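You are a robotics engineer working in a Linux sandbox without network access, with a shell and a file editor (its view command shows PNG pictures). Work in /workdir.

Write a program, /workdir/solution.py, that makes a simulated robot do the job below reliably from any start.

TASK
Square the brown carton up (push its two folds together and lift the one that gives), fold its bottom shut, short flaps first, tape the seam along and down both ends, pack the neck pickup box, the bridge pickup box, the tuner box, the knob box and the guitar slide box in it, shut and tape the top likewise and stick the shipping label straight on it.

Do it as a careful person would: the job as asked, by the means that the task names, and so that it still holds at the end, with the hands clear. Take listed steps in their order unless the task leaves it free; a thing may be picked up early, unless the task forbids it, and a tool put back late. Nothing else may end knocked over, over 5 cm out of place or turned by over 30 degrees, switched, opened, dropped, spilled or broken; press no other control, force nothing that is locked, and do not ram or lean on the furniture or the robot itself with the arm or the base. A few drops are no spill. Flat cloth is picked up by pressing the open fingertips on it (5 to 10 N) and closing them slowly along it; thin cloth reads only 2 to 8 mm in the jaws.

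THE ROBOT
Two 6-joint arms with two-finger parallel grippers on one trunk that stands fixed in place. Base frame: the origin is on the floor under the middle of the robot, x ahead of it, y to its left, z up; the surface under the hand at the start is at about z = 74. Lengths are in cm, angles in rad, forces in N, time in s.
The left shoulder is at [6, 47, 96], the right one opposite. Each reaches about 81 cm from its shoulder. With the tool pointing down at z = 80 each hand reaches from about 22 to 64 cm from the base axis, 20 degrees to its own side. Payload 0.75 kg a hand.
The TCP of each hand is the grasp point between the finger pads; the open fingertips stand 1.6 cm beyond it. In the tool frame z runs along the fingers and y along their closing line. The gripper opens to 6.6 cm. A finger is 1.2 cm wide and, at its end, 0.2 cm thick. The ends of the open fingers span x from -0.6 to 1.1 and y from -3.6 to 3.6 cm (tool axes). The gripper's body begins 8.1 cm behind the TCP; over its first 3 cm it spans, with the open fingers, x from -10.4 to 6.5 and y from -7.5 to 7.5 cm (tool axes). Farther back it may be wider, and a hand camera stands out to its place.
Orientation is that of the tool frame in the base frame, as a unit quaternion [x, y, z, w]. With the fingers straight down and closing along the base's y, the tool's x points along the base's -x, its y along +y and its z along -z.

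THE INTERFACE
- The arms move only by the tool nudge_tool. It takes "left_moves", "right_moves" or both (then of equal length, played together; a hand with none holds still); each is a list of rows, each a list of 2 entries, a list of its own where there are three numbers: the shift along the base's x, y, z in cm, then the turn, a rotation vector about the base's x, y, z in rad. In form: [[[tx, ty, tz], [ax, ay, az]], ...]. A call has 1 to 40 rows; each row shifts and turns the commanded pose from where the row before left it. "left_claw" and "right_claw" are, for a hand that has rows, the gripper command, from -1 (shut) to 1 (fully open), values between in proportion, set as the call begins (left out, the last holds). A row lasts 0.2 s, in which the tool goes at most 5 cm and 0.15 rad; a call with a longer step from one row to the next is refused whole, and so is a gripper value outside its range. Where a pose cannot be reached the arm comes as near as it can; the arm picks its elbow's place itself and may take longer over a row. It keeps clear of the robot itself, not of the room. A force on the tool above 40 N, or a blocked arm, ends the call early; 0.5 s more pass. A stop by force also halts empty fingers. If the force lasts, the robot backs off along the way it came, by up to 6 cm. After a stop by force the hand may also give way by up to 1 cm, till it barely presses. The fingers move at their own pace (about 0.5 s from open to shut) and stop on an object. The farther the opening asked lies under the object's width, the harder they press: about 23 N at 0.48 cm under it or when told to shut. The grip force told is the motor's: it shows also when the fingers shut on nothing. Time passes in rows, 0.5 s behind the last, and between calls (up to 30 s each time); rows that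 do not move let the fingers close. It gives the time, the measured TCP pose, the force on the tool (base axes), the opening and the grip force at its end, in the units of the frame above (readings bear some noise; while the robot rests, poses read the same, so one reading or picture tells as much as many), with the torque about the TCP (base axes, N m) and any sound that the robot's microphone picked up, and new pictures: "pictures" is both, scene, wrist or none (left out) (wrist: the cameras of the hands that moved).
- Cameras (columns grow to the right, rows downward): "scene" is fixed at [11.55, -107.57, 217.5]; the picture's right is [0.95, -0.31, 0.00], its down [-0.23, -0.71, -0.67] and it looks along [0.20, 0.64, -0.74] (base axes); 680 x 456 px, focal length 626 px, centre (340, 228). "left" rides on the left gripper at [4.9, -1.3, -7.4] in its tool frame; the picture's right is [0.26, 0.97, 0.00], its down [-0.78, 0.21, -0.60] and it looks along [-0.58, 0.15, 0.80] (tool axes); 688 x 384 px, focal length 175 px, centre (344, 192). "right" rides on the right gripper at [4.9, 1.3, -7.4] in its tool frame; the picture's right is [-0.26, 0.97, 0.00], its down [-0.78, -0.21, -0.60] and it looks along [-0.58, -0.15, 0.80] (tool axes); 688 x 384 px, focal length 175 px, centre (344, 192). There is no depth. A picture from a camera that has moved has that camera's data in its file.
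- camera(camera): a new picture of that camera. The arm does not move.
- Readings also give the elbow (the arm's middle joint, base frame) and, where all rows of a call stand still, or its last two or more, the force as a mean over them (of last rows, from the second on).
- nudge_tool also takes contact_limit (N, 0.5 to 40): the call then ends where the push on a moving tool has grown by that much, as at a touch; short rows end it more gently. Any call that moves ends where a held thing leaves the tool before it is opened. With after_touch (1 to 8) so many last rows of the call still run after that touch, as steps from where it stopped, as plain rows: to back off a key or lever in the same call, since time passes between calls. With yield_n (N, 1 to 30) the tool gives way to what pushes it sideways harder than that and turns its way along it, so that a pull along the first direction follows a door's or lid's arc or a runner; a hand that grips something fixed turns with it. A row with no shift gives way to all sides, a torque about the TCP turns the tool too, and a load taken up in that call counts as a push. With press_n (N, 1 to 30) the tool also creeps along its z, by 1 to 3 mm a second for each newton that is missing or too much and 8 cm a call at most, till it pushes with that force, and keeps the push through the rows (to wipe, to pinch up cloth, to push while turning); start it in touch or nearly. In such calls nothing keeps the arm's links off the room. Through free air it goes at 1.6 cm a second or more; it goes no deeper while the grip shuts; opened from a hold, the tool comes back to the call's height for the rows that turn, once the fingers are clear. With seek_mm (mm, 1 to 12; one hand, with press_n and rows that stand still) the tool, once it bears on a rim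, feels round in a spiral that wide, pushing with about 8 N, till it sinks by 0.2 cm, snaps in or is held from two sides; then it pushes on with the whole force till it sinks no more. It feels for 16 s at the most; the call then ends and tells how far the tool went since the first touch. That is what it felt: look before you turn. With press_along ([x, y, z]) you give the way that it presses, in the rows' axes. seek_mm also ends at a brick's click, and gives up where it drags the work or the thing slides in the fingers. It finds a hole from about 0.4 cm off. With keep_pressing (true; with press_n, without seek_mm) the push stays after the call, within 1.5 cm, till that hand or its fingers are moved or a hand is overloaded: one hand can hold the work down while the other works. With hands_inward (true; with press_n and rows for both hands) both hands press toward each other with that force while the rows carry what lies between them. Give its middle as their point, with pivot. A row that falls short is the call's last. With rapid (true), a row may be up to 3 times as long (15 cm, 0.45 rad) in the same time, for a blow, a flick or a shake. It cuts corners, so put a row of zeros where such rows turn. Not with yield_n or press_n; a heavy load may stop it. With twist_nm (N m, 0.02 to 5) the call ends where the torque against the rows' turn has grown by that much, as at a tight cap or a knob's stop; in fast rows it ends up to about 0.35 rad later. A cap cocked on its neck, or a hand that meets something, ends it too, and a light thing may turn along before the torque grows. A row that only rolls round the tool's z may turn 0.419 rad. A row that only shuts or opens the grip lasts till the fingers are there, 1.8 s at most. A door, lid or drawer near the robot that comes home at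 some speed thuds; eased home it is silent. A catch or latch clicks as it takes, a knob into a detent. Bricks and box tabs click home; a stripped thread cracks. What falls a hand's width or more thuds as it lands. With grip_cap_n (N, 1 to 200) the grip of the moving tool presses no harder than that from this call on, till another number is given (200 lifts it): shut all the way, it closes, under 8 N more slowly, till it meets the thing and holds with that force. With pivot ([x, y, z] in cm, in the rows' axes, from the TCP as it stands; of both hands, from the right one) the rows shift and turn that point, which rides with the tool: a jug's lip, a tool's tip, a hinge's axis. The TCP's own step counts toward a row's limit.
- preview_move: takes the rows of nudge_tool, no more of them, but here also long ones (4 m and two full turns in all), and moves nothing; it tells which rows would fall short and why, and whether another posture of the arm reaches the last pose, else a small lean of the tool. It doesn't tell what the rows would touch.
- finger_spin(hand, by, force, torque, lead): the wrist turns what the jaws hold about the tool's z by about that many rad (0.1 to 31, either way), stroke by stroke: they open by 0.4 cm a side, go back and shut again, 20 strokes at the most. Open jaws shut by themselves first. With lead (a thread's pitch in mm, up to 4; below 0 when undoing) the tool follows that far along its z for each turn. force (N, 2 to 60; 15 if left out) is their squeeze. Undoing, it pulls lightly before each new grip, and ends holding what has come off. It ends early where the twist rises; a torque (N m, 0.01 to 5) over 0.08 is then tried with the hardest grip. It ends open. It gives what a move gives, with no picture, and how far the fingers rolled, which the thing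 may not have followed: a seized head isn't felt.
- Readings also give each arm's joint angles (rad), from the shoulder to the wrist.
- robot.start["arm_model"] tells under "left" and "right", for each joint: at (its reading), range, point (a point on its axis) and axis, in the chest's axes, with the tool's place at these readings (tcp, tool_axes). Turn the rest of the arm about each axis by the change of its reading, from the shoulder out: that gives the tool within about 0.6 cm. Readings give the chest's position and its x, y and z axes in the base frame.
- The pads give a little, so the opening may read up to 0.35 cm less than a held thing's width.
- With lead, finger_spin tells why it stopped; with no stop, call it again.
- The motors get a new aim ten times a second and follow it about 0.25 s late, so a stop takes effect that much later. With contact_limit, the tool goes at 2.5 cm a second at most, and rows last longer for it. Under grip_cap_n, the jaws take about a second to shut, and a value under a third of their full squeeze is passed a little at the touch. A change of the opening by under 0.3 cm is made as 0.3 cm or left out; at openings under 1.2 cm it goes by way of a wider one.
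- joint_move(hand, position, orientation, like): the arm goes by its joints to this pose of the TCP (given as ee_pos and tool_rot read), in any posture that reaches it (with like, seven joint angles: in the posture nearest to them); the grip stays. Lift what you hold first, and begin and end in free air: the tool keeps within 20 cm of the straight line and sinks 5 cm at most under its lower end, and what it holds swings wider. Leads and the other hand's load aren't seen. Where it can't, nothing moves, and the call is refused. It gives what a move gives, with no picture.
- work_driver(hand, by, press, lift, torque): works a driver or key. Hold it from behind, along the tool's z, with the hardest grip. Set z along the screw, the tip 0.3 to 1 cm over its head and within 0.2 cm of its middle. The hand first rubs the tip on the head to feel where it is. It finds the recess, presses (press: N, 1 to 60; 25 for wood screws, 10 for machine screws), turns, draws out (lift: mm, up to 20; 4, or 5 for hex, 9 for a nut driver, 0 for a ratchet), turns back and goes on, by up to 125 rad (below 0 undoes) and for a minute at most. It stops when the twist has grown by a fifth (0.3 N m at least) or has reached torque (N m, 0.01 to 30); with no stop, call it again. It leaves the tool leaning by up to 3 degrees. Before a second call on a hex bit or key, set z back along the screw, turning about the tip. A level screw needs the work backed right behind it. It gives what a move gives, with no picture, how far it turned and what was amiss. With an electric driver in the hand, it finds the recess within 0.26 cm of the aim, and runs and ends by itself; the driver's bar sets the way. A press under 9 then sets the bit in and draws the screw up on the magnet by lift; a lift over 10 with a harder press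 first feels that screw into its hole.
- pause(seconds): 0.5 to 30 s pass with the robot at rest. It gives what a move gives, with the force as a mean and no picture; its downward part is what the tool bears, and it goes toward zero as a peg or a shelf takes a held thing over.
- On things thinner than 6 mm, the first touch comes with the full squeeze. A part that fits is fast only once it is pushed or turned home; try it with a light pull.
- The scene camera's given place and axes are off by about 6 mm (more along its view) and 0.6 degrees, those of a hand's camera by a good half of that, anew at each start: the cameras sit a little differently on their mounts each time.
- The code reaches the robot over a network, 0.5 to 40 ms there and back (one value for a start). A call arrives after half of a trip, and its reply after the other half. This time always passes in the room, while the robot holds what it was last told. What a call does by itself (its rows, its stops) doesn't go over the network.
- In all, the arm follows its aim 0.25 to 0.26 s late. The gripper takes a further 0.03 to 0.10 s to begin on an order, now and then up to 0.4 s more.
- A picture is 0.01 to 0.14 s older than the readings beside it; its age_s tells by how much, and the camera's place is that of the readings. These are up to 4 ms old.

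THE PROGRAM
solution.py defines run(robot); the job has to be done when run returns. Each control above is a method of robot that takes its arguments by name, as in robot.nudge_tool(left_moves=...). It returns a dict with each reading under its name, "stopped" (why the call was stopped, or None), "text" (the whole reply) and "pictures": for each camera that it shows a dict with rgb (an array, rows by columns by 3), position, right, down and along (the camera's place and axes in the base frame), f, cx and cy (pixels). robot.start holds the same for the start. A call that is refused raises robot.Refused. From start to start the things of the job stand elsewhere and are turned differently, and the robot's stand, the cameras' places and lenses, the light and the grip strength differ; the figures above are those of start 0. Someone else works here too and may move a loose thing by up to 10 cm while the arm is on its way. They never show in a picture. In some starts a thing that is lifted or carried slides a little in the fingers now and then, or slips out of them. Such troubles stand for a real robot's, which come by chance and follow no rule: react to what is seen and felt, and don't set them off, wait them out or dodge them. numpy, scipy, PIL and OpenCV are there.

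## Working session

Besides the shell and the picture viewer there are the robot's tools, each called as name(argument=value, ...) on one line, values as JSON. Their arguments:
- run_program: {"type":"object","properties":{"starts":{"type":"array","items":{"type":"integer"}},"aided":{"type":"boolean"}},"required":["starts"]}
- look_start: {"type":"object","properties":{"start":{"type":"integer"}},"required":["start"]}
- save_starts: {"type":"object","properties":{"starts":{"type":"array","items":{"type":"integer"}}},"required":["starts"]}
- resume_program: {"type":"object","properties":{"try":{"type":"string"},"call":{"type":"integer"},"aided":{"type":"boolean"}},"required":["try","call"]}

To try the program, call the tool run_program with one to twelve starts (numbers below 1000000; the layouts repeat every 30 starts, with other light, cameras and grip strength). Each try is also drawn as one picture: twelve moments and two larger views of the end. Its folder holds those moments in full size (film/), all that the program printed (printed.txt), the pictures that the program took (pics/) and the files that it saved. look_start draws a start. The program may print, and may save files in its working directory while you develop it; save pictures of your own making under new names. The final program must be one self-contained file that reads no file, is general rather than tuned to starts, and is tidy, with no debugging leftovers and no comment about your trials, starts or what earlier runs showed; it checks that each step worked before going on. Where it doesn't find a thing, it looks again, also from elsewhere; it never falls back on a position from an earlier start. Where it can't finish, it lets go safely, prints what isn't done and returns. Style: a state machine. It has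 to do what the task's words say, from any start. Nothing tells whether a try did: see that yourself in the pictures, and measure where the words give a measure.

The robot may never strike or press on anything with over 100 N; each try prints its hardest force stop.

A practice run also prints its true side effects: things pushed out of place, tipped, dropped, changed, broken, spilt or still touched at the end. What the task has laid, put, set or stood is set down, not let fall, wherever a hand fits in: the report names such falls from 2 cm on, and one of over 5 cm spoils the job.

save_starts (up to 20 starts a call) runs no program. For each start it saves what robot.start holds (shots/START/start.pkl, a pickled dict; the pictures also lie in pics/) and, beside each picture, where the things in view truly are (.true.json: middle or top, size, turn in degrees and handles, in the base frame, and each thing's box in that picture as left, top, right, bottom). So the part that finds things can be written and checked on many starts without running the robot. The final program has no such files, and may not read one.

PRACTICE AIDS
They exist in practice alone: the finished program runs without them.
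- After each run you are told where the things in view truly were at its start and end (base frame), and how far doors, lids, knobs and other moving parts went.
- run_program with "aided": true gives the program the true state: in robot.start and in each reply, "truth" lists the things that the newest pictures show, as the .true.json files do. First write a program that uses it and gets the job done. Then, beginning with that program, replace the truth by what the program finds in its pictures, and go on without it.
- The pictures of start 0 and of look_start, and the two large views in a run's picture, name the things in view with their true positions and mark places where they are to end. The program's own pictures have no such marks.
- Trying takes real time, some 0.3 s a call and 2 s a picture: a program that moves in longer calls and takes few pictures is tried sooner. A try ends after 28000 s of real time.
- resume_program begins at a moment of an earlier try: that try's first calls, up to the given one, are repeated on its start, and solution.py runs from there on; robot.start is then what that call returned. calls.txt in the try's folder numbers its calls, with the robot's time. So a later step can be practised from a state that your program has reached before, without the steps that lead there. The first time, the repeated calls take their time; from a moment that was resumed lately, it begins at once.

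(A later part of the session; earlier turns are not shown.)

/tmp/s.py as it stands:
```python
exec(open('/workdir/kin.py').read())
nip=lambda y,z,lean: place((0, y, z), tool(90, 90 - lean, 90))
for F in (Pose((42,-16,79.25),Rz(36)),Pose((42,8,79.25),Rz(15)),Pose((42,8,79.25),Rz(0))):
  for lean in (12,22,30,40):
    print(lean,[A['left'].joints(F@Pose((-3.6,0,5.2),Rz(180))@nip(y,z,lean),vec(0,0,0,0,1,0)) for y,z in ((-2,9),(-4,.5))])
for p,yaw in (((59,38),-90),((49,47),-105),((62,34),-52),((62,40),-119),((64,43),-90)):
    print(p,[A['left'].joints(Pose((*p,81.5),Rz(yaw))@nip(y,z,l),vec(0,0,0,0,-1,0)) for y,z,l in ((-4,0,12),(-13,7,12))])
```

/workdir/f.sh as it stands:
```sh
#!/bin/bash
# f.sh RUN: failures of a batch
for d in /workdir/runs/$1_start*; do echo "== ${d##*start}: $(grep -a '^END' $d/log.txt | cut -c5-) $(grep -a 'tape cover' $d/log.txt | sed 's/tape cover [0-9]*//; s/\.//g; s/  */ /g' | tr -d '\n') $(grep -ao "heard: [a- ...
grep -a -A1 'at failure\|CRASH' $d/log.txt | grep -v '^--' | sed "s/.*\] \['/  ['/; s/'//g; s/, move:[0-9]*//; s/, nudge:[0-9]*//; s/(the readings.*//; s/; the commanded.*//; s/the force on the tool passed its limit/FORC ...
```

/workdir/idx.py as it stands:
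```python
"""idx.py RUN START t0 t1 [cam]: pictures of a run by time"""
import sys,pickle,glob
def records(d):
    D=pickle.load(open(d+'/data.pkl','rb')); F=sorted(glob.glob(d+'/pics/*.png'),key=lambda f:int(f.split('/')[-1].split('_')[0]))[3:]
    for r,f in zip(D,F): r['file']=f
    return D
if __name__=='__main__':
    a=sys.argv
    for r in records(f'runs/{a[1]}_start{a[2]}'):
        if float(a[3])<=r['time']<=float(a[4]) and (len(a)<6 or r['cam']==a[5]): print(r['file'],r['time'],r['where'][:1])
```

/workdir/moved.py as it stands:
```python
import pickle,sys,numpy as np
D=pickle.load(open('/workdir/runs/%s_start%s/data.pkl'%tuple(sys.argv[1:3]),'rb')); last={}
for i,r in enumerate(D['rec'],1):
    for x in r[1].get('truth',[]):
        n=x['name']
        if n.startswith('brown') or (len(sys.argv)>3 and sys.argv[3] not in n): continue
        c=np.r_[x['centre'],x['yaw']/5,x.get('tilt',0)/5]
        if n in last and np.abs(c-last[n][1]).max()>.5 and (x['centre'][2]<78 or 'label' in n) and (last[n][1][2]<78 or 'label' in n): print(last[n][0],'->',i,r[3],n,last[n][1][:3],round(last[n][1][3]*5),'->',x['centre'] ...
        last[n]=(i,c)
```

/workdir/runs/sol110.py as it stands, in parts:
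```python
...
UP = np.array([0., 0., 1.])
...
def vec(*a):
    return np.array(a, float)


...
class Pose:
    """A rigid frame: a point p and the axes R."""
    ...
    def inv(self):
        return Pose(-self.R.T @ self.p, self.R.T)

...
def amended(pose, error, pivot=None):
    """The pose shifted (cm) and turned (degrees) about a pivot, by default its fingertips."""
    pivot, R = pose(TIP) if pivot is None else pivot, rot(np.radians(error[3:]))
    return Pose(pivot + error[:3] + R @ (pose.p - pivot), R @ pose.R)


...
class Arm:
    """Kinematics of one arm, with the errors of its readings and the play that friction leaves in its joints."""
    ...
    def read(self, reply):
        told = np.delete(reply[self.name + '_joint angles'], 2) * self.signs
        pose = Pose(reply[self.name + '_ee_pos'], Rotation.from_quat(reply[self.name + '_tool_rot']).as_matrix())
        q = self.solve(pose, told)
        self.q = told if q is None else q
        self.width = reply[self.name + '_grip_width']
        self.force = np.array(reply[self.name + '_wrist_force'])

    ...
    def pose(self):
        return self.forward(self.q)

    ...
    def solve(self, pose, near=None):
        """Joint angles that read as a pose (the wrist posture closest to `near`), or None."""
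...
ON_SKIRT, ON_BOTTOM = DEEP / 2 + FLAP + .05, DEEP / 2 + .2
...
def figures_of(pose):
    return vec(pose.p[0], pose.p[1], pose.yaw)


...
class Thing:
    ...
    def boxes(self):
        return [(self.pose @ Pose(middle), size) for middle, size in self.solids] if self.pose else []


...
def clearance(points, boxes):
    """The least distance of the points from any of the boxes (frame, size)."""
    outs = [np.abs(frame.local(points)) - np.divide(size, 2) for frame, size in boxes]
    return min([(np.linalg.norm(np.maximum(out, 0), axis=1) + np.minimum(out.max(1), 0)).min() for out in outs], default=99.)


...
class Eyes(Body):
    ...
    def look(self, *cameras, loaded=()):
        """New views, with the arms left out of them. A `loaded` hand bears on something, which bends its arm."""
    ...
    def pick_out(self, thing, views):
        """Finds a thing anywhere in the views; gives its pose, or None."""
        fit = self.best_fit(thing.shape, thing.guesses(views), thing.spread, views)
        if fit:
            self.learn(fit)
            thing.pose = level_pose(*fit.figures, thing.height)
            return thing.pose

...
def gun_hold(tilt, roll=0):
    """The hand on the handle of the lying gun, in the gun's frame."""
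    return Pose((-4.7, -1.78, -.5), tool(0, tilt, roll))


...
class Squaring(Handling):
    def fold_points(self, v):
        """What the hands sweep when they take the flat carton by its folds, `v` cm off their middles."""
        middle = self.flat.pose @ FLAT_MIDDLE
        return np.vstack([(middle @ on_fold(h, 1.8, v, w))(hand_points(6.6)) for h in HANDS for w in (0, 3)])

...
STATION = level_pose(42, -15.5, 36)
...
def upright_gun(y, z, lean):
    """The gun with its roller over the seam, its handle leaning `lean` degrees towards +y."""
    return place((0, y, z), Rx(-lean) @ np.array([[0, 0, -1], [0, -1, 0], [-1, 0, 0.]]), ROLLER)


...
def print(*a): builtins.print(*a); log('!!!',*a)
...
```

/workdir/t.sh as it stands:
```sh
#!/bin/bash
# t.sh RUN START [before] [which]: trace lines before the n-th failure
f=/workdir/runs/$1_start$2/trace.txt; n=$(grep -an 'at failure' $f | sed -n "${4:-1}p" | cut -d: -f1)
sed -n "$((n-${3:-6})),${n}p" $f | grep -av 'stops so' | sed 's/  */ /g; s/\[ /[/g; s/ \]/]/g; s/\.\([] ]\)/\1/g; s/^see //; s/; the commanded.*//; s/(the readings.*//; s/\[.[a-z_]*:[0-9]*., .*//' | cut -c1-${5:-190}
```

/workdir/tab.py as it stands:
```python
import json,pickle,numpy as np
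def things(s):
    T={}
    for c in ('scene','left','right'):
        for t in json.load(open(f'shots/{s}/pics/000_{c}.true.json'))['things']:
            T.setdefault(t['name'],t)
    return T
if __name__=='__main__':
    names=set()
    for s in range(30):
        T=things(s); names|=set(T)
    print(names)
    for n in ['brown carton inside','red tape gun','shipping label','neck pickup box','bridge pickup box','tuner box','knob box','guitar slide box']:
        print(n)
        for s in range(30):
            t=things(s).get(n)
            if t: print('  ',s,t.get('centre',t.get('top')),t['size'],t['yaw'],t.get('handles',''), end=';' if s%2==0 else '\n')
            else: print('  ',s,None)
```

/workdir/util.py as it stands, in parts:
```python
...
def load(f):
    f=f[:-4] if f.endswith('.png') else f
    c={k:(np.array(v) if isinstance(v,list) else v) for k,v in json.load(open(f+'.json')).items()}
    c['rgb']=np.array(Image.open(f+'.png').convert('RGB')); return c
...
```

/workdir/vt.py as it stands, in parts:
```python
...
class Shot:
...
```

```bash
cd /workdir && grep -ah -o "out of reach[^']*" runs/110_start*/trace.txt | cut -c1-200 | sort | uniq -c | sort -rn | head -12; python3 - <<'E'
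import pickle
for s in (1,5):
    D=pickle.load(open(f'runs/110_start{s}/data.pkl','rb'))
    for name,o,p,c in D['rec']:
        t=o.get('text','')
        if 'out of reach' in t:
            print(s,c,[l for l in t.split('\n') if 'out of reach' in l]); break
E
./t.sh 110 16 8 2; ./t.sh 110 4 7 2; ./f.sh 110 | head -70
```

```text
      7 out of reach
      1 out of reach, approached as far as the arm can: row 8 (row 8: the arm would meet the robot
      1 out of reach, approached as far as the arm can: row 22 (row 22: the arm is stretched; short by 0.9 cm and 0.017 rad)
      1 out of reach, approached as far as the arm can: row 21 (row 21: the arm is stretched; short by 1.1 cm and 0.017 rad)
      1 out of reach, approached as far as the arm can: row 21 (row 21: the arm is stretched; short by 1.0 cm and 0.017 rad)
      1 out of reach, approached as far as the arm can: row 21 (row 21: the arm is stretched; short by 0.6 cm and 0.017 rad)
      1 out of reach, approached as far as the arm can: row 20 (row 20: the arm is stretched; short by 0.8 cm and 0.017 rad)
      1 out of reach, approached as far as the arm can: row 20 (row 20: the arm is stretched; short by 0.5 cm and 0.017 rad)
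1 tape_seam:1552>run_tape:1536 ['right hand out of reach, approached as far as the arm can: row 22 (row 22: the arm is stretched; short by 0.9 cm and 0.017 rad)']
5 square_up:1714>pin_flat:1237 ["left hand out of reach, approached as far as the arm can: row 8 (row 8: the arm would meet the robot's body; short by 0.0 cm and 0.0 rad)"]
621 971 peel_label:1612>close_on:1001 l[10.1 39 8.3]>[0 0.2 -0.1] F[0 1 4] w3.0 [43.1 9.4 79.2] y19.1 t0 w90 [90 ? 90 90]
 TXT 622 close_on:1001 ['the left upper arm leant on something, up to 17 N']
622 972 peel_label:1612>close_on:1001 l[11.5 38.5 3.5]>[-0.5 0 -0.8] F[-1 -2 13] w3.0 [43.1 9.4 79.2] y19.1 t0 w90 [90 ? 90 90]
 TXT 623 close_on:1001 ['the left upper arm leant on something, up to 32 N', 'hardest press of base, trunk or arm so far: 32 N']
623 972 peel_label:1612>close_on:1001 l[11.2 37.9 3.6]>[-0.4 0.7 -0.9] F[5 -4 33] w3.0 [43.1 9.4 79.2] y19.1 t0 w90 [90 ? 90 90]
STOP 624 peel_label:1612>close_on:1001 stopped in row 1 (left hand): the arm was blocked (upper arm on something outside)
 TXT 624 close_on:1001 ['the left upper arm leant on something, up to 42 N', 'hardest press of base, trunk or arm so far: 42 N']
624 974 peel_label:1612>close_on:1001 l[11 37.8 3.3]>[-0.3 0.8 -0.5] F[0 -2 2] w3.0 [43.1 9.4 79.2] y19.1 t0 w90 [90 ? 90 90]
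 at failure p225 [43.1 9.4 79.2] y19.1 t0 w90 [90 ? 90 90] 
open_out:1434 #640 p232 lrs q0.70/356 m58 z2 box [43 9.4 18.5] w90 [102 101 89 90] d[0 0] -0.3 | true t0 w90 [90 90 90 90] z-0.0
641 1050 shift:1447>open_out:1435 l[-0.2 15.4 14.7]>[0.2 -0.1 0.3] F[-1 0 -7] w6.6 r[0.1 -15.3 14.9]>[-0 -0.1 0.1] F[3 2 -5] w6.6 [43 9.4 79.2] y18.8 t0 w90 [90 90 90 90]
642 1056 put_label:1764>rest:986 r[-31.3 -64.7 21]>[0 -0.1 -0.2] F[6 -2 2] w6.6 [43 9.4 79.2] y18.8 t0 w90 [90 90 90 90]
find:993 #644 p234 sr q0.74/86 m18 z0 shippi [62.5 34.5 -51] d[0.1 0.2] 1 t0 z0.0
645 1063 peel_label:1612>close_on:1001 l[18.1 14.5 8.2]>[-0 -0 0.1] F[-6 7 3] w3.0 [43 9.4 79.2] y18.8 t0 w90 [90 90 90 90]
STOP 646 peel_label:1612>close_on:1001 stopped in row 3 (left hand): the force on the tool passed its limit at 49 N 
646 1064 peel_label:1612>close_on:1001 l[20.1 14.4 9.5]>[-1.2 0.1 -6.8] F[8 -7 -3] w3.0 [43 9.4 79.2] y18.8 t0 w90 [90 90 90 90]
 at failure p237 [43 9.4 79.2] y18.8 t0 w90 [90 90 90 90] 
== 1: tape_bottom 397.1 cpu 18 {'tape_bottom': 1}  RSrSthud
  [tape_bottom:1733, tape_seam:1552, run_tape:1536, <lambda>:1508] a pose is out of reach
  [tape_bottom:1733, tape_seam:1551, take_gun:1077, find:995] the tape gun is not to be found 
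== 10: done 1039.6 cpu 55 {}  [100 100 100] [100 100 100] RSRSrS
== 13: done 1003.9 cpu 51 {}  [100 100 100] [100 100 100] RSRSrS
== 16: put_label 973.5 cpu 48 {'bring_to_bench': 1}  [100 100 100] [100 100 100] RSRSrrS
  [bring_to_bench:1706, carry_flat:1218, rub:416] row 4 (left hand): FORCE at 40 N
  [put_label:1765, peel_label:1612, close_on:1001, <lambda>:1610, reach:356] row 1 (left hand): the arm was blocked (upper arm on something outside) 
== 19: pack_boxes 512.3 cpu 21 {'pack_boxes': 1}  [100 100 333] rrSRS
 at failure p115 None
  [pack_boxes:1749, pack:1592, pick:1136] row 3 (left hand): FORCE at 40 N at failure p122 None
  [pack_boxes:1749, pack:1592, pick:1136] row 3 (left hand): FORCE at 40 N 
== 2: tape_bottom 432.1 cpu 20 {'tape_bottom': 1}  RS
  [tape_bottom:1733, tape_seam:1552, run_tape:1536, <lambda>:1508] a pose is out of reach
  [tape_bottom:1733, tape_seam:1552, run_tape:1516, reach:350] row 1 (right hand): FORCE at 40 N 
== 29: done 1010.2 cpu 43 {}  [100 100 100] [100 100 100] RSRSrS
== 4: put_label 1063.9 cpu 50 {'tape_bottom': 1}  [100 100 100] [100 100 100] RSRSrSRSrrS
  [tape_bottom:1733, tape_seam:1552, run_tape:1536, <lambda>:1508] a pose is out of reach
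  [put_label:1765, peel_label:1612, close_on:1001, <lambda>:1610, reach:350] row 3 (left hand): FORCE at 49 N 
== 5: square_up 120.5 cpu 8 {'park_gun': 1}  
  [park_gun:1693, move_gun:1093, take_gun:1079, reach:356] row 1 (right hand): FORCE at 40 N
  [square_up:1714, pin_flat:1237, feel:421, press:410] a pose is out of reach 
== 6: pack_boxes 538.6 cpu 23 {'bring_to_bench': 1}  [100 100 100] RS
  [bring_to_bench:1706, carry_flat:1216] something lies beside the folds at failure p131 None
  [pack_boxes:1749, pack:1592, pick:1131, close_on:1001, hover:1127, travel:370] row 13 (left hand): FORCE at 40 N 
== 8: pack_boxes 712.8 cpu 30 {'tape_bottom': 1}  [100 100 100] RSRS
  [tape_bottom:1733, tape_seam:1552, run_tape:1536, <lambda>:1508] a pose is out of reach at failure p157 None
  [pack_boxes:1749, pack:1592, pick:1131, close_on:1001, hover:1127, travel:370] row 22 (left hand): FORCE at 40 N 
== 9: tape_bottom 513.3 cpu 21 {'tape_bottom': 1}  RSrSRS
  [tape_bottom:1733, tape_seam:1552, run_tape:1536, <lambda>:1508] a pose is out of reach
  [tape_bottom:1733, tape_seam:1552, run_tape:1536, <lambda>:1508] a pose is out of reach 
```

```bash
cd /workdir && ./t.sh 110 16 12 1; echo; ./t.sh 110 6 12 1; python3 - <<'E'
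from vt import *
for n in range(30):
    T=true_things(n); g=T['red tape gun']; l=T['shipping label']
    print(n,'gun',np.round(g['centre'][:2]),round(g['yaw']),'label',np.round(l['centre'][:2]),round(l['yaw']),end=' | ' if n%2==0 else '\n')
E
```

```text
41 56 move_aside:1173>set_down:1149 l[31.7 35.3 85.1]>[-0.7 0.2 -0.1] F[0 1 -5] w6.6 [41.3 5.8 74.7] y21.8 t0 w2 [0 ? 0 0]
move_aside:1174 #43 p18 sl q0.64/158 m23 z1 bridge [35.8 35.4 155] d[0.5 0.7] 1 t0 z-0.0
44 59 move_aside:1175>rest:986 l[36.3 35.6 102.1]>[-0.3 0.4 -0.1] F[-6 2 -5] w6.6 [41.3 5.7 74.6] y21.7 t0 w2 [0 ? 0 ?]
===== bring_to_bench call 44 t 59.0 cpu 5
find:993 #47 p21 slr q0.88/195 m47 z3 tube [38.8 13.8 -69.1] d[0.4 0.6] -0.9 true w2 z0.4
48 65 carry_flat:1212>close_on:1001 l[36.4 24.5 77]>[0.3 -0.4 0.3] F[0 1 3] w6.6 r[49.5 -10.1 76.8]>[0.3 -0 0.3] F[2 2 3] w6.6 [41.3 5.9 74.7] y21.8 t0 w2 [0 -0 ? ?]
close_on:1002 #51 p24 slr q0.79/261 m53 z2 tube [38.9 14.1 -68] d[0.6 0.6] 0.3 true w2 z0.4
52 66 bring_to_bench:1706>carry_flat:1213 l[36.8 24 76.6]>[0 0.1 -0] F[0 0 2] w6.6 r[50.2 -9.7 76.1]>[0.2 0.4 0.4] F[-10 -6 3] w6.6 [41.3 5.9 74.7] y21.8 t0 w2 [0 -0 ? 0]
53 69 bring_to_bench:1706>carry_flat:1214 P5 l[36.8 24 75.4]>[0 0 1.2] F[-4 4 7] w6.6 [41.3 5.9 74.7] y21.8 t0 w2 [0 -0 ? 0]
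54 72 bring_to_bench:1706>carry_flat:1214 P5 r[50.3 -9.6 75.5]>[-0.1 -0.1 0.5] F[-9 -6 8] w6.6 [41.3 5.9 74.7] y21.8 t0 w2 [0 -0 ? 0]
STOP 55 bring_to_bench:1706>carry_flat:1218 stopped in row 4 (left hand): the force on the tool passed its limit at 40 N 
55 73 bring_to_bench:1706>carry_flat:1218 P5 l[36.8 24 75.4]>[0.5 -1.1 0] F[-1 4 7] w6.6 [41.3 5.9 74.7] y21.8 t0 w2 [0 -0 ? 0]
 at failure p27 [41.3 5.8 74.7] y21.8 t0 w2 [0 -0 0 0] 

37 54 move_aside:1173>set_down:1146 P5 r[41.9 -38.9 75.2]>[-0.1 0 0.8] F[-5 -1 16] w2.9 [47.2 18.2 74.7] y-19.9 t0 w2 [0 -0 0 0]
38 56 move_aside:1173>set_down:1147 r[41.9 -38.9 75.2]>[0.1 0 -0] F[-2 0 1] w4.6 [47.2 18.2 74.7] y-19.9 t0 w2 [0 -0 0 0]
39 58 move_aside:1173>set_down:1149 r[41.4 -39.1 85.7]>[-0.2 -0 0.5] F[1 0 -5] w4.6 [47.2 18.2 74.7] y-19.9 t0 w2 [0 -0 0 0]
move_aside:1174 #41 p18 sr q0.74/66 m14 z0 guitar [41.8 -38.6 12.6] d[-0.5 -0.2] -0 t0 z0.0
42 62 move_aside:1175>rest:986 r[34.2 -61.9 99.8]>[-0.2 -0.1 0.2] F[7 -3 1] w4.6 [47.2 18.2 74.7] y-19.9 t0 w2 [0 ? 0 0]
===== bring_to_bench call 42 t 61.5 cpu 4
find:993 #45 p21 slr q0.91/226 m57 z2 tube [49.2 26 -109.7] d[-0.8 0.2] 0.2 true w2 z0.4
46 68 carry_flat:1212>close_on:1001 l[48.6 36.5 78.4]>[0.2 0.6 -1.2] F[-4 -5 16] w6.5 r[36.1 2.6 77.1]>[0.3 0.1 -0] F[0 0 3] w6.6 [47.2 18.2 74.7] y-19.9 t0 w2 [0 ? 0 0]
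close_on:1002 #49 p24 slr q0.80/356 m70 z7 tube [49.3 26.1 -109.5] d[-0.7 0.2] 0.4 true w2 z0.4
50 70 bring_to_bench:1706>carry_flat:1213 l[48.7 36 77.6]>[-0 0.9 -1] F[-20 -4 32] w6.4 r[37 2.8 76.4]>[-0.3 0.2 0] F[-5 -9 3] w6.6 [47.2 18.2 74.7] y-19.8 t0 w2 [0 ? 0 ?]
51 72 bring_to_bench:1706>carry_flat:1214 P5 l[48.3 36.1 77.7]>[0.4 -0 -0.1] F[-5 -6 8] w6.5 [47.2 18.2 74.7] y-19.8 t0 w2 [0 ? 0 ?]
52 75 bring_to_bench:1706>carry_flat:1214 P5 r[37.1 3 74.8]>[-0 -0.2 1.6] F[-4 -7 8] w6.6 [47.2 18.2 74.7] y-19.8 t0 w2 [0 ? 0 ?]
 at failure p27 [47.2 18.2 74.7] y-19.8 t0 w2 [0 ? 0 ?] 
0 gun [ 51. -21.] 6 label [62. 35.] -97 | Traceback (most recent call last):
  File "<stdin>", line 3, in <module>
KeyError: 'red tape gun'
```

```bash
cd /workdir && cat mock.py | head -120; grep -a "shippi\|tube" runs/110_start6/log.txt | head -8 | cut -c1-150; python3 moved.py 110 6 | head
```

```text
"""kinematic stand-in for the robot: catches python errors and unreachable poses"""
import sys,os,pickle,runpy,numpy as np,json,copy
from scipy.spatial.transform import Rotation as Rot
s=int(sys.argv[1]) if len(sys.argv)>1 else 0
st=pickle.load(open(f'/workdir/shots/{s}/start.pkl','rb'))
from tab import things
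if len(sys.argv)>2: st['right_ee_pos']=[35,-15,92]
os.chdir('/workdir'); TR=things(s); TR.setdefault('red tape gun',dict(name='red tape gun',centre=[50,-22,76.9],yaw=0,tilt=0,size=[30.7,12.5,5.8],handles=[[40,-24,76]])); TR=list(TR.values())
os.makedirs(f'/tmp/mock{s}',exist_ok=True); os.chdir(f'/tmp/mock{s}')
sys.path.insert(0,'/workdir'); import geo,kin
for h in ('left','right'):
    e=os.environ.get(h[0].upper()+'Q')
    if e:
        A=geo.Arm(h); q=np.array(eval(e)); P=A.forward(q); st[h+'_ee_pos']=P.p.tolist(); st[h+'_tool_rot']=Rot.from_matrix(P.R).as_quat().tolist(); st[h+'_joint angles']=np.insert(q*A.signs,2,0).tolist()
G=runpy.run_path('/workdir/solution.py',init_globals={'MOCK':True})
W=set()
def warn(n,h,k,*a):
    if (n,h,k) not in W: W.add((n,h,k)); import traceback; print('mock:',k,h,[f'{f.name}:{f.lineno}' for f in traceback.extract_stack() if 'solution' in f.filename and f.lineno<N['DEVLINE'] and f.name not in N['SKIP']][-2:],*a)
N=G['run'].__globals__
class FakeFit:
    def __init__(s,shape,guess,spread,views,errors): s.figures=np.array(guess,float); s.quality=.45; s.merit=9; s.count=99; s.z=np.zeros(1); s.views=[]; shape(s.figures)
    def apply(s): pass
def guesses(t,views):
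    if t.pose: return [N['figures_of'](t.pose)]
    if t.name=='flat carton': K=N['true_box']({x['name']:x for x in TR})[0]; p=K(-8.15,0,0); return [(p[0],p[1],N['heading'](K.R[:,0]))]
    x=[x for x in TR if x['name'].endswith(t.name)][0]; return [(*x['centre'][:2],x['yaw'])]
N['Fit']=FakeFit; N['Thing'].guesses=N['Item'].guesses=guesses; N['likely_places']=lambda *a,**k:[]; N['Eyes'].scan_flaps=lambda b,f:f.figures
_sc=N['Eyes'].see_carton
def see_carton(b,*c,flaps=None,**k):
    b.views=b.look()
    if flaps is not None: b.carton.upper=np.array(flaps,float)
    if flaps==(88,88,49,49) and 'OFF' in os.environ: b.carton.frame=b.carton.frame@N['Pose'](eval(os.environ['OFF'])[:2]+(0,),N['Rz'](eval(os.environ['OFF'])[2]))
    return b.carton.frame
N['Eyes'].see_carton=see_carton; N['Eyes'].see_tube=lambda b,*a,**k:max(a)+1
N['Body'].clamp=lambda b,h,lo,hi,w:b.grip(**{h:(lo+hi)/2})
if 'HOOK' in os.environ: exec(open(os.environ['HOOK']).read())
N['SETUP']=lambda b:N.__setitem__('_JOB',b)
import traceback
def TRAVEL(): return any(f.name in('swing','travel') for f in traceback.extract_stack())
class R:
    class Refused(Exception): pass
    def __init__(s):
        s.o=dict(st); s.o['truth']=TR; s.start=dict(s.o); s.n=0; s.q={}
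    def nudge_tool(s,**k):
        n=0; seq={h:[geo.Pose(s.o[h+'_ee_pos'],Rot.from_quat(s.o[h+'_tool_rot']).as_matrix())] for h in ('left','right')}
        for h in ('left','right'):
            if h+'_claw' in k: s.o[h+'_grip_width']=(k[h+'_claw']+1)*3.3
            if h+'_moves' not in k: continue
            p=np.array(s.o[h+'_ee_pos']);M=Rot.from_quat(s.o[h+'_tool_rot']); n=len(k[h+'_moves']); assert 0<n<=40
            for t,a in k[h+'_moves']:
                assert np.linalg.norm(t)<=5 and np.linalg.norm(a)<=.15,('row',h,t,a)
                p=p+t;M=Rot.from_rotvec(a)*M
                P=geo.Pose(p,M.as_matrix()); seq[h].append(P); A=geo.Arm(h); w=s.o[h+'_grip_width']; q0=s.q.get(h,np.delete(s.o[h+'_joint angles'],2)*A.signs); q=A.joints(P,q0)
                if q is None: warn(s.n,h,'reach',p); continue
                s.q[h]=q
                if min((q-A.LOW).min(),(A.HIGH-q).min())<.08 or q[2]<.42: warn(s.n,h,'limit',p,q)
                if abs(q-q0).max()>.45: warn(s.n,h,'fast joint',p,q)
                if TRAVEL():
                    b=N['_JOB']; pts=N['Pose'](P.p,P.R)(N['hand_points'](w)); c=b.carton
                    for t in [b.flat,b.gun,b.label]+b.items:
                        if not b.load and N['clearance'](pts,t.boxes())<1.5: warn(s.n,h,'near '+t.name,p,N['clearance'](pts,t.boxes()).round(1))
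                    if c:
                        F=c.shape(c.figures()); bx=[(N['Pose'](f[0],np.c_[N['unit'](f[1]),N['unit'](f[2]),N['unit'](np.cross(f[1],f[2]))]),(2*np.linalg.norm(f[1]),2*np.linalg.norm(f[2]),.3)) for f in F]
                        if N['clearance'](pts,bx)<1.5: warn(s.n,h,'near carton',p,N['clearance'](pts,bx).round(1))
                    if pts[:,2].min()<75.5: warn(s.n,h,'near table',p)
                if geo.plat(P,w,16,83)<1.5: warn(s.n,h,'platform',p,geo.plat(P,w,16,83))
            s.o[h+'_ee_pos']=p.tolist();s.o[h+'_tool_rot']=M.as_quat().tolist()
            A=G['Arm'](h);P=G['Pose'](p,M.as_matrix());q=A.joints(P,np.delete(s.o[h+'_joint angles'],2)*A.signs)
            q=s.q.get(h)
            if q is not None: s.o[h+'_joint angles']=np.insert(q*A.signs,2,0).tolist()
        d=min(kin.dist(*[kin.cloud(h,seq[h][min(i,len(seq[h])-1)],s.o[h+'_grip_width']) for h in seq]) for i in range(0,n+1,2))
        if d<3: warn(s.n,'both','arms',round(d,1))
        s.n+=1;s.o['time_s']+=.5+.2*n; s.o['text']='';s.o['stopped']=None
        return dict(s.o)
    def joint_move(s,hand,position,orientation,like):
        s.o[hand+'_ee_pos']=position; s.o[hand+'_tool_rot']=orientation; s.o[hand+'_joint angles']=like; s.q[hand]=np.delete(like,2)*geo.Arm(hand).signs; s.n+=1; s.o['time_s']+=4
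        return dict(s.o)
    def camera(s,camera): return dict(pictures={camera:st['pictures'][camera]},truth=TR,text='')
    def preview_move(s,**k): return dict(text='')
    def pause(s,seconds): return dict(s.o)
r=R();G['run'](r);os.system('grep -A12 CRASH log.txt; grep giving log.txt');print('mock ok',r.n,'calls',round(r.o['time_s']),'s')
see survey:1688 #5 p5 rsl q0.92/276 m64 z14 tube [  49.4   25.8 -109.5] d[-0.6 -0. ] 0.4 true w2 z0.4
see survey:1688 #5 p5 rsl q0.68/172 m28 z1 shippi [ 53.4  48.4 -89.6] d[-0.9  0.4] 0 t0 z0.0
see find:993 #45 p21 slr q0.91/226 m57 z2 tube [  49.2   26.  -109.7] d[-0.8  0.2] 0.2 true w2 z0.4
see close_on:1002 #49 p24 slr q0.80/356 m70 z7 tube [  49.3   26.1 -109.5] d[-0.7  0.2] 0.4 true w2 z0.4
see find:993 #63 p30 slr q0.92/225 m58 z1 tube [  49.3   26.1 -109.7] d[-0.7  0.2] 0.1 true w2 z0.4
see close_on:1002 #67 p33 slr q0.78/326 m64 z2 tube [  49.3   26.1 -109.4] d[-0.7  0.2] 0.4 true w2 z0.4
see carry_flat:1227 #80 p36 lrs q0.82/357 m74 z6 tube [ 50.5   2.2 -90.8] d[-0.6  0.1] -0.1 true w2 z0.4
see close_on:1002 #84 p39 slr q0.90/253 m61 z4 tube [ 50.5   2.3 -90.3] d[-0.6  0.2] 0.5 true w2 z0.4
36 -> 37 move_aside:1173>set_down:1146 guitar slide box [ 42.3 -38.5  76.3] 13 -> [42.3, -38.4, 75.5] 13.0 0
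56 -> 57 let_go:1680 shipping label [54.3 48.  81.5] -90 -> [54.8, 49.4, 81.5] -105.0 0
68 -> 69 bring_to_bench:1706>carry_flat:1214 shipping label [54.9 49.4 81.5] -105 -> [54.9, 49.4, 81.6] -105.0 8
70 -> 71 bring_to_bench:1706>carry_flat:1218 shipping label [54.9 49.4 81.6] -105 -> [54.9, 49.4, 81.5] -105.0 0
322 -> 323 close_on:1001>hover:1128 neck pickup box [37.1 64.  75.8] -155 -> [31.9, 67.0, 75.8] -155.0 0
```

```bash
cd /workdir && cat > t_fold.py <<'E'
from vt import *
for f in ('handle','square'): exec(open(f'/workdir/new/{f}.py').read())
out={}
for n in range(30):
    b=Squaring(Shot(n)); V=b.look()
    for t in [b.flat,b.label,b.gun]+b.items: b.pick_out(t,V)
    out[n]=[t.pose and (t.pose.p,t.pose.R) for t in [b.flat,b.label,b.gun]+b.items]
pickle.dump(out,open('lay.pkl','wb'))
E
python3 t_fold.py; cat > t_fold2.py <<'E'
from vt import *
for f in ('handle','square'): exec(open(f'/workdir/new/{f}.py').read())
L=pickle.load(open('lay.pkl','rb'))
for n in range(30):
    b=Squaring(Shot(n))
    for t,p in zip([b.flat,b.label,b.gun]+b.items,L[n]): t.pose=p and Pose(*p)
    print(n,'flat',figures_of(b.flat.pose).round(),'lab',figures_of(b.label.pose).round(),'gun',b.gun.pose and figures_of(b.gun.pose).round(),np.array([clearance(b.fold_points(v),b.label.boxes()) for v in (3,0,-3,-6)]).round(1))
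E
python3 t_fold2.py | sed 's/  */ /g; s/\[ /[/g; s/\.\([] ]\)/\1/g'
```

```text
0 flat [48 16 -85] lab [62 35 -97] gun [51 -22 7] [0.5 1.5 2.9 5.1]
1 flat [43 11 -73] lab [58 41 -107] gun [52 -27 10] [5.1 7.6 10.2 13 ]
2 flat [44 13 -85] lab [60 37 -88] gun [53 -26 -5] [1.3 3.2 5.6 8.3]
3 flat [43 10 -78] lab [61 40 -80] gun [58 -21 4] [7 9.5 12.2 15 ]
4 flat [45 18 -92] lab [62 35 -52] gun [51 -24 3] [1 1.6 3.5 5.7]
5 flat [47 16 -107] lab [63 47 -87] gun [53 -16 -5] [6.8 6.3 5.6 6.5]
6 flat [50 26 -110] lab [54 48 -90] gun [46 -14 5] [-1.1 -1.6 -2 -0.4]
7 flat [49 14 -90] lab [59 38 -91] gun [51 -24 5] [0.5 0.5 0.5 2.2]
8 flat [33 15 -95] lab [52 45 -75] gun [46 -17 -13] [4.2 5.9 8.3 10.8]
9 flat [43 14 -90] lab [54 38 -91] gun [46 -24 5] [0.5 0.5 0.6 2.5]
10 flat [43 14 -91] lab [54 37 -91] gun [46 -25 5] [0.5 0.5 0.5 2.3]
11 flat [49 14 -91] lab [59 38 -91] gun [51 -24 5] [0.5 0.5 0.5 2 ]
12 flat [52 19 -99] lab [62 43 -92] gun [48 -17 2] [-0.1 0.5 0.5 0.5]
13 flat [40 12 -68] lab [55 39 -84] gun [49 -29 -1] [4.9 7.7 10.6 13.5]
14 flat [44 19 -90] lab [55 43 -90] gun [47 -20 6] [0.5 0.5 0.5 2.2]
15 flat [42 8 -79] lab [61 36 -72] gun None [5.9 8.6 11.5 14.5]
16 flat [39 14 -69] lab [49 48 -106] gun [45 -22 8] [5.7 8.2 10.7 13.2]
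17 flat [48 13 -91] lab [59 38 -91] gun [51 -25 5] [0.5 0.5 0.5 2.1]
18 flat [49 16 -83] lab [57 38 -93] gun None [0.5 0.5 0.5 1.7]
19 flat [44 13 -98] lab [61 39 -72] gun [54 -23 -14] [1.4 1.7 4.2 6.7]
20 flat [44 19 -90] lab [54 43 -92] gun [46 -19 5] [0.5 0.5 0.5 1.6]
21 flat [47 14 -77] lab [61 38 -102] gun [49 -24 8] [1.5 3 5.2 8 ]
22 flat [50 18 -109] lab [64 36 -95] gun [58 -21 -4] [-0.4 0.5 0.5 0.5]
23 flat [47 18 -107] lab [58 42 -78] gun [45 -20 2] [0.1 0.6 0.5 0.5]
24 flat [51 14 -94] lab [62 41 -117] gun [53 -21 -5] [0.5 0.5 1.1 2.7]
25 flat [50 10 -88] lab [62 37 -105] gun [52 -26 -3] [0.5 0.6 2.9 5.3]
26 flat [47 15 -81] lab [59 38 -89] gun [49 -22 5] [0.5 1.5 3.1 5.4]
27 flat [53 19 -91] lab [64 43 -92] gun [56 -20 4] [0.5 0.5 0.5 2 ]
28 flat [49 16 -103] lab [58 40 -72] gun [46 -21 21] [-0.4 0.5 0.5 0.5]
29 flat [48 14 -90] lab [59 38 -90] gun [51 -24 6] [0.5 0.5 0.5 2.2]
```

```bash
cd /workdir && grep -a "heard" runs/110_start10/log.txt | sed 's/  */ /g' | cut -c1-100; sed -n '1510,1537p' runs/sol110.py | cat -n | sed 's/^ *\([0-9]*\)\t */\1+1509 /' | cut -c1-110 | tail -16; echo; grep -a "heard" runs/110_start19/log.txt | sed 's/  */ /g' | cut -c1-100; cat rl.py; python3 rl.py 110 10 | tail -32
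```

```text
 TXT 225 run_tape:1518 ['heard: rip']
 TXT 226 run_tape:1519 ['heard: rip']
 TXT 231 run_tape:1522 ['heard: rip']
 TXT 232 run_tape:1523 ['heard: rip, rip, rip, rip']
 TXT 241 run_tape:1525 ['heard: rip, rip, rip']
 TXT 242 run_tape:1526 ['heard: rip, rip']
 TXT 243 run_tape:1529 ['heard: rip']
 TXT 247 run_tape:1534 ['heard: rip']
 TXT 248 run_tape:1535 ['heard: rip']
 TXT 249 run_tape:1536 ['heard: snap']
 TXT 529 run_tape:1517 ['heard: rip']
 TXT 530 run_tape:1518 ['heard: rip']
 TXT 536 run_tape:1522 ['heard: rip']
 TXT 537 run_tape:1523 ['heard: rip, rip, rip, rip']
 TXT 547 run_tape:1525 ['heard: rip, rip, rip']
 TXT 548 run_tape:1526 ['heard: rip, rip']
 TXT 549 run_tape:1529 ['heard: rip']
 TXT 555 run_tape:1535 ['heard: rip, snap, rip']
 TXT 556 run_tape:1536 ['heard: snap']
13+1509 self.press('right', 5, rows=8)
14+1509 roll((-2.5, 6.4, -15))
15+1509 self.make_way()
16+1509 roll((3, 6.4, -12))
17+1509 roll((8.5, 6.4, 8))
18+1509 top = height()
19+1509 for y in np.arange(10, 14.1, .6):
20+1509 roll((y, height(), 10), step=.2, wait=2)
21+1509 if height() < top - .4:
22+1509 break
23+1509 go((13.2, 6.6, 20), (13.9, 6, 40), (14, 4.8, 58), step=.5, turn=.05)
24+1509 go((13.4, 4.3, 58), step=.4)
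25+1509 self.press('right', 5, -ahead)
26+1509 roll((12.6, -1, 58), -ahead)
27+1509 go((15.5, -.5, 54), (16, 11, 35), step=1)
28+1509 go((5, 11, 0), (-18, 10, -45))

 TXT 203 run_tape:1517 ['heard: rip']
 TXT 204 run_tape:1518 ['heard: rip']
 TXT 210 run_tape:1522 ['heard: snap, rip']
 TXT 211 run_tape:1523 ['heard: rip, rip, rip, rip']
 TXT 221 run_tape:1525 ['heard: rip, rip, rip']
 TXT 222 run_tape:1526 ['heard: rip, rip']
 TXT 223 run_tape:1529 ['heard: rip']
 TXT 229 run_tape:1535 ['heard: rip']
 TXT 230 run_tape:1536 ['heard: snap']
"""true roller path in the carton's frame"""
import pickle,sys,re,numpy as np,os
os.makedirs('/tmp/x',exist_ok=True); os.chdir('/tmp/x')
N={'MOCK':True}; exec(''.join(open('/workdir/new/%s.py'%f).read() for f in 'core see things eyes handle square shut tape pack job dev'.split()),N); globals().update(N)
D=pickle.load(open('/workdir/runs/%s_start%s/data.pkl'%tuple(sys.argv[1:3]),'rb')); F=None; src=None; line=''; act=False
for i,r in enumerate(D['rec'],1):
    T={x['name']:x for x in r[1].get('truth',[])}; tb=true_box(T)
    if tb: F=Pose(tb[0].p,Rz(wrap(heading(tb[0].R[:,0])+90,180)))
    g=T.get('red tape gun')
    if g and r[0]!='camera' and g['tilt']>70 and F is not None:
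        c,h=F.local(g['centre']),F.local(g['handles'][0]); d=c-h
        lean=np.degrees(np.arctan2(-d[1],-d[2]))-np.degrees(np.arctan2(1.78,8.95))
        G=Pose(c,Rx(-lean)@np.array([[0,0,-1],[0,-1,0],[-1,0,0.]])); p=c+G.R@ROLLER; p[0]=c[0]+d[0]*1.45
        snd=re.search('heard: (.*)',r[1]['text']); snd=snd.group(1).replace('rip','r').replace('snap','S').replace(', ','') if snd else ''
        gap=np.linalg.norm(np.maximum(np.abs(p[1:])-(11.3,5.2),0))-1.3
        if gap<1.2 or snd: line+='%d(%.1f %.1f %.1f L%.0f g%.1f)%s '%(i,*p,lean,gap,snd); act=True
    elif act and g and g['tilt']<30: sys.stdout.write(line+'\n'); line=''; act=False
sys.stdout.write(line+'\n')
221(-0.1 -13.6 0.4 L-53 g1.0) 223(-0.0 -13.4 0.8 L-53 g0.8) 224(-0.3 -12.7 -0.4 L-51 g0.1) 225(0.0 -12.5 3.3 L-47 g-0.1)r 226(0.8 -6.5 8.6 L-17 g2.1)r 231(-0.0 -8.2 6.8 L-20 g0.3)r 232(-0.1 -1.6 6.7 L-19 g0.2)rrrr 233(-0.2 -1.5 6.6 L-19 g0.1) 237(-0.2 -1.5 6.6 L-19 g0.1) 238(-0.4 -1.4 6.7 L-20 g0.2) 239(-0.4 -1.4 6.7 L-20 g0.2) 240(-0.4 -1.4 6.7 L-20 g0.2) 241(0.6 3.9 6.6 L-14 g0.1)rrr 242(0.5 8.7 6.6 L8 g0.1)rr 243(-1.0 12.6 5.2 L7 g0.0)r 247(-0.6 12.8 2.0 L53 g0.2)r 248(-0.3 12.8 -2.3 L50 g0.2)r 249(0.6 15.3 10.2 L32 g5.1)S 
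527(-0.2 -13.6 0.7 L-53 g1.0) 528(-0.3 -13.7 1.0 L-53 g1.1) 529(-0.4 -12.7 0.6 L-51 g0.1)r 530(0.3 -12.6 4.2 L-48 g-0.0)r 535(-0.3 -9.1 7.3 L-16 g0.8) 536(0.0 -8.3 6.6 L-19 g0.1)r 537(-0.1 -1.5 6.7 L-19 g0.2)rrrr 538(-0.2 -1.5 6.7 L-19 g0.2) 542(-0.2 -1.5 6.7 L-19 g0.2) 543(-0.2 -1.5 6.7 L-19 g0.2) 544(-0.2 -1.5 6.7 L-19 g0.2) 545(-0.2 -1.5 6.7 L-19 g0.2) 546(-0.3 -1.5 6.6 L-19 g0.1) 547(0.0 3.9 6.7 L-13 g0.2)rrr 548(0.5 8.3 6.6 L9 g0.1)rr 549(-0.1 10.6 6.6 L9 g0.1)r 550(-1.5 12.8 4.8 L7 g0.2) 554(-1.3 12.9 1.8 L54 g0.3) 555(-0.8 12.8 -2.6 L49 g0.2)rSr 556(0.4 14.5 10.9 L32 g5.2)S 
```

```bash
cd /workdir && cat > t_reach.py <<'E'
from vt import *
for f in ('handle','square','shut','tape'): exec(open(f'/workdir/new/{f}.py').read())
A=Arm('right'); g=gun_hold(38,180); 
droop=amended(Pose(),vec(0,0,0,0,-13,0),g.p); g2=droop.inv()@g
for H in (ON_SKIRT,ON_BOTTOM):
  for w in [(-18,9,-45),(-13.6,.3,-52),(-13,6.8,-48),(8.5,6.4,8),(13.2,6.6,20),(13.9,6,40),(14,4.8,58),(14,4.8,64),(12.6,-1,58),(12.6,-1,66),(15.5,-.5,54),(16,11,35),(15,9,28),(14.5,9,20),(5,11,0)]:
    P=(STATION+UP*H)@upright_gun(*w)@g2; q=A.solve(P); wr=P(0,0,-A.HAND)
    print('%.0f'%H,w,'d %.1f'%np.linalg.norm(wr-A.shoulder),wr.round(),q if q is None else q.round(1))
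E
python3 t_reach.py| sed 's/  */ /g; s/\[ /[/g; s/\.\([] ]\)/\1/g'; grep -a "sight_roller" runs/110_start10/log.txt | cut -c1-120 | head -4;  python3 rl.py 110 19 | cut -c1-330; for s in 13 29 16 4 6 8; do python3 rl.py 110 $s | grep -o '[^ ]*([^(]*([^(]*([^(]*$'; done
```

```text
13 (-18, 9, -45) d 49.3 [51 -58 113] [-0.2 0.4 1.4 1.4 1.1 -0.9]
13 (-13.6, 0.3, -52) d 44.7 [49 -56 102] [-0.2 0.5 1.7 1.6 1.1 -1.2]
13 (-13, 6.8, -48) d 45.3 [49 -54 110] [-0.2 0.3 1.7 1.5 1.1 -1 ]
13 (8.5, 6.4, 8) d 41.2 [22 -18 121] [1 -0.1 1.8 -1 0.5 1 ]
13 (13.2, 6.6, 20) d 45.4 [16 -10 120] [1.3 0.1 1.6 -1.2 0.8 1 ]
13 (13.9, 6, 40) d 49.0 [11 -2 116] [1.5 0.3 1.5 -1.3 1.1 0.9]
13 (14, 4.8, 58) d 51.4 [7 3 109] [1.6 0.6 1.3 -1.4 1.2 0.8]
13 (14, 4.8, 64) d 52.2 [6 4 107] [1.6 0.6 1.3 -1.5 1.3 0.7]
13 (12.6, -1, 58) d 49.2 [8 2 103] [1.5 0.6 1.4 -1.5 1.2 1 ]
13 (12.6, -1, 66) d 50.5 [7 3 100] [1.6 0.7 1.4 -1.5 1.3 0.9]
13 (15.5, -0.5, 54) d 50.8 [7 3 105] [1.6 0.6 1.4 -1.4 1.2 0.9]
13 (16, 11, 35) d 51.9 [11 -2 122] [1.5 0.3 1.3 -1.2 1.1 0.8]
13 (15, 9, 28) d 49.1 [13 -6 122] [1.4 0.2 1.4 -1.2 1 0.9]
13 (14.5, 9, 20) d 47.4 [16 -9 123] [1.3 0.1 1.5 -1.1 0.9 0.9]
13 (5, 11, 0) d 42.4 [27 -24 125] [0.8 -0.2 1.8 -0.4 0.4 0.5]
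5 (-18, 9, -45) d 47.1 [51 -58 105] [-0.2 0.5 1.6 1.5 1.1 -1.1]
5 (-13.6, 0.3, -52) d 44.4 [49 -56 94] [-0.2 0.7 1.7 1.7 1.1 -1.4]
5 (-13, 6.8, -48) d 43.6 [49 -54 102] [-0.2 0.5 1.7 1.6 1.1 -1.3]
5 (8.5, 6.4, 8) d 37.0 [22 -18 113] [1 -0 2 -1.5 0.4 1.6]
5 (13.2, 6.6, 20) d 41.7 [16 -10 112] [1.3 0.2 1.8 -1.4 0.8 1.4]
5 (13.9, 6, 40) d 46.4 [11 -2 108] [1.5 0.4 1.6 -1.4 1 1.2]
5 (14, 4.8, 58) d 50.0 [7 3 101] [1.6 0.7 1.4 -1.5 1.2 1 ]
5 (14, 4.8, 64) d 51.2 [6 4 99] [1.6 0.8 1.3 -1.5 1.3 0.9]
5 (12.6, -1, 58) d 48.6 [8 2 95] [1.5 0.8 1.5 -1.6 1.2 1.1]
5 (12.6, -1, 66) d 50.5 [7 3 92] [1.6 0.9 1.4 -1.6 1.3 1 ]
5 (15.5, -0.5, 54) d 49.9 [7 3 97] [1.6 0.8 1.4 -1.5 1.2 1.1]
5 (16, 11, 35) d 48.4 [11 -2 114] [1.5 0.3 1.5 -1.3 1 1 ]
5 (15, 9, 28) d 45.5 [13 -6 114] [1.4 0.3 1.6 -1.3 0.9 1.2]
5 (14.5, 9, 20) d 43.4 [16 -9 115] [1.3 0.2 1.7 -1.3 0.8 1.3]
5 (5, 11, 0) d 37.4 [27 -24 117] [0.8 -0.1 2 -0.9 0.2 1 ]
see sight_roller:1497 #215 p88 lrs q0.62/834 m101 z13 gun [-0.3  0.   0.3 -0.2 10.2  0.4] box [ 42.  -16.6  36.1] w89 [8
see sight_roller:1497 #220 p91 lrs q0.62/799 m103 z2 gun [ 0.2  0.  -0.1 -0.1 -0.2  0.2] box [ 42.  -16.6  36.1] w89 [85
see sight_roller:1497 #229 p94 lrs q0.61/822 m101 z5 gun [ 0.3 -0.   0.   0.1 -0.1  3.3] box [ 42.1 -16.8  35.9] w89 [85
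see sight_roller:1497 #236 p97 lrs q0.64/704 m93 z7 gun [-0.1  0.   0.   0.1 -0.7 -3.3] box [ 42.  -16.4  34.9] w91 [85 
199(-0.2 -13.5 0.6 L-54 g0.9) 200(-0.5 -13.8 0.7 L-53 g1.2) 201(-0.2 -13.4 1.1 L-53 g0.8) 203(-0.1 -12.6 0.9 L-51 g0.0)r 204(-0.2 -12.6 1.9 L-47 g0.0)r 209(-0.3 -8.9 7.4 L-16 g0.9) 210(0.0 -7.8 6.7 L-20 g0.2)Sr 211(0.2 -1.2 6.7 L-20 g0.2)rrrr 212(0.4 -1.0 6.7 L-20 g0.2) 216(0.4 -1.0 6.7 L-20 g0.2) 217(0.4 -1.0 6.7 L-20 g0.2) 218

221(-1.7 12.9 2.2 L52 g0.3)r 222(-0.9 12.9 -1.3 L50 g0.3)r 223(-0.3 15.4 10.1 L31 g5.1)S 
526(-1.2 12.7 2.2 L53 g0.1) 527(0.3 12.9 -0.6 L50 g0.3)rrSr 528(0.8 14.9 10.2 L32 g4.9)S 
223(-1.1 12.8 2.3 L54 g0.2)r 224(-0.8 12.7 -1.1 L52 g0.1)r 225(0.2 14.7 10.4 L33 g4.9)S 
540(-1.4 12.8 2.2 L54 g0.2) 541(-0.4 12.7 -0.7 L52 g0.1)rSr 542(0.2 14.3 10.1 L34 g4.4)S 
268(-1.2 12.9 3.4 L52 g0.3) 269(-0.8 12.8 -2.6 L48 g0.2)r 270(-0.3 15.9 10.3 L30 g5.5)S 
581(-1.1 12.9 3.3 L52 g0.3)r 582(-1.0 12.9 -1.6 L48 g0.3)rSrr 583(-0.3 15.4 9.9 L31 g4.9)S 
227(-0.7 12.7 2.0 L52 g0.1)r 228(0.2 12.8 -2.3 L48 g0.2)r 229(1.0 14.8 10.0 L31 g4.7)S 
301(-0.5 12.9 3.1 L50 g0.3)r 302(-0.1 12.8 -2.2 L48 g0.2)r 303(1.0 15.0 10.2 L31 g4.9)S 
606(-0.6 12.8 2.2 L53 g0.2)r 607(-0.0 12.8 -1.1 L49 g0.2)rSr 608(1.4 14.8 10.3 L32 g4.8)rS 
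259(-0.8 12.7 2.2 L55 g0.1)r 260(-0.4 12.8 -1.1 L51 g0.2)r 261(0.5 14.1 9.9 L35 g4.2)S 
229(-0.0 12.7 1.3 L52 g0.1)r 230(0.1 12.6 -2.7 L50 g0.0) 231(0.2 16.3 11.0 L29 g6.3)S 
309(-0.6 12.9 1.2 L51 g0.3)r 310(-0.4 12.7 -1.6 L50 g0.1) 311(0.0 16.1 9.4 L30 g5.1)S 
```

```bash
cd /workdir && grep -a -l "left the tool\|leaves the tool" runs/*/log.txt runs/*/printed.txt 2>/dev/null | tr '\n' ' '; echo; grep -a -h "left the tool" runs/*/log.txt runs/*/printed.txt 2>/dev/null | cut -c1-170 | sed 's/[0-9]\+/N/g' | sort | uniq -c | sort -rn | head; ls runs | sed 's/.*start//' | sort -n | uniq -c | tr '\n' ' ' | sed 's/  */ /g'; sed -i 's/0,-13,0/0,12,0/' t_reach.py; python3 t_reach.py| sed 's/  */ /g; s/\[ /[/g; s/\.\([] ]\)/\1/g' | cut -d[ -f1 | tr '\n' ';'; ls runs/110_start10; cat runs/110_start10/printed.txt | tail -20
```

```text
runs/056_start7/log.txt runs/074_start7/log.txt runs/080_start7/log.txt runs/081_start7/log.txt runs/102_start12/log.txt runs/103_start12/log.txt runs/104_start12/log.txt runs/105_start12/log.txt runs/106_start15/log.txt runs/106_start21/log.txt runs/108_start16/log.txt runs/108_start3/log.txt runs/109_start0/log.txt runs/109_start12/log.txt runs/109_start3/log.txt runs/110_start10/log.txt runs/110_start16/log.txt runs/110_start29/log.txt runs/110_start4/log.txt runs/110_start6/log.txt runs/110_start8/log.txt runs/005_start0/printed.txt 
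     12 STOP stopped in row N (left hand): the held thing left the tool; the commanded pose is now the 
      6 STOP N fold_bottom:N>fold_longs:N stopped in row N (left hand): the held thing left the tool; the commanded pose is now the measured one
      3 STOP N fold_longs:N>caller:N stopped in row N (left hand): the held thing left the tool; the commanded pose is now the measured one
      2 FAILED Failed('stopped in row N (left hand): the held thing left the tool; the commanded pose is now the measured one')
      1 STOP stopped in row N (right hand): the held thing left the tool; the commanded pose is now the measured one
      1 STOP stopped in row N (right hand): the held thing left the tool; the commanded pose is now the
      1  left t N.N p [N.N N.N N.N] err [N. N. N.] rerr [N. N. N.] F [N.N, N.N, N.N] T [-N.N, N.N, -N.N] w N.N N.N q [-N.N -N.N   N.    N.N   N.N  N.N -N.N] stopped
 18 0 1 sol110.py 1 1 2 2 5 3 1 4 1 5 3 6 74 7 6 8 11 9 1 10 7 12 3 13 2 15 4 16 1 17 1 19 1 21 4 29 13 (-18, 9, -45) d 57.7 ;13 (-13.6, 0.3, -52) d 52.8 ;13 (-13, 6.8, -48) d 53.7 ;13 (8.5, 6.4, 8) d 49.5 ;13 (13.2, 6.6, 20) d 53.6 ;13 (13.9, 6, 40) d 57.4 ;13 (14, 4.8, 58) d 59.9 ;13 (14, 4.8, 64) d 60.7 ;13 (12.6, -1, 58) d 57.5 ;13 (12.6, -1, 66) d 58.9 ;13 (15.5, -0.5, 54) d 59.0 ;13 (16, 11, 35) d 60.3 ;13 (15, 9, 28) d 57.4 ;13 (14.5, 9, 20) d 55.7 ;13 (5, 11, 0) d 50.9 ;5 (-18, 9, -45) d 55.2 ;5 (-13.6, 0.3, -52) d 51.9 ;5 (-13, 6.8, -48) d 51.6 ;5 (8.5, 6.4, 8) d 44.9 ;5 (13.2, 6.6, 20) d 49.5 ;5 (13.9, 6, 40) d 54.4 ;5 (14, 4.8, 58) d 58.2 ;5 (14, 4.8, 64) d 59.4 ;5 (12.6, -1, 58) d 56.5 ;5 (12.6, -1, 66) d 58.5 ;5 (15.5, -0.5, 54) d 57.8 ;5 (16, 11, 35) d 56.6 ;5 (15, 9, 28) d 53.5 ;5 (14.5, 9, 20) d 51.4 ;5 (5, 11, 0) d 45.6 ;calls.txt
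data.pkl
film
film.png
log.txt
pics
printed.txt
solution.py
trace.txt
END done {}
```

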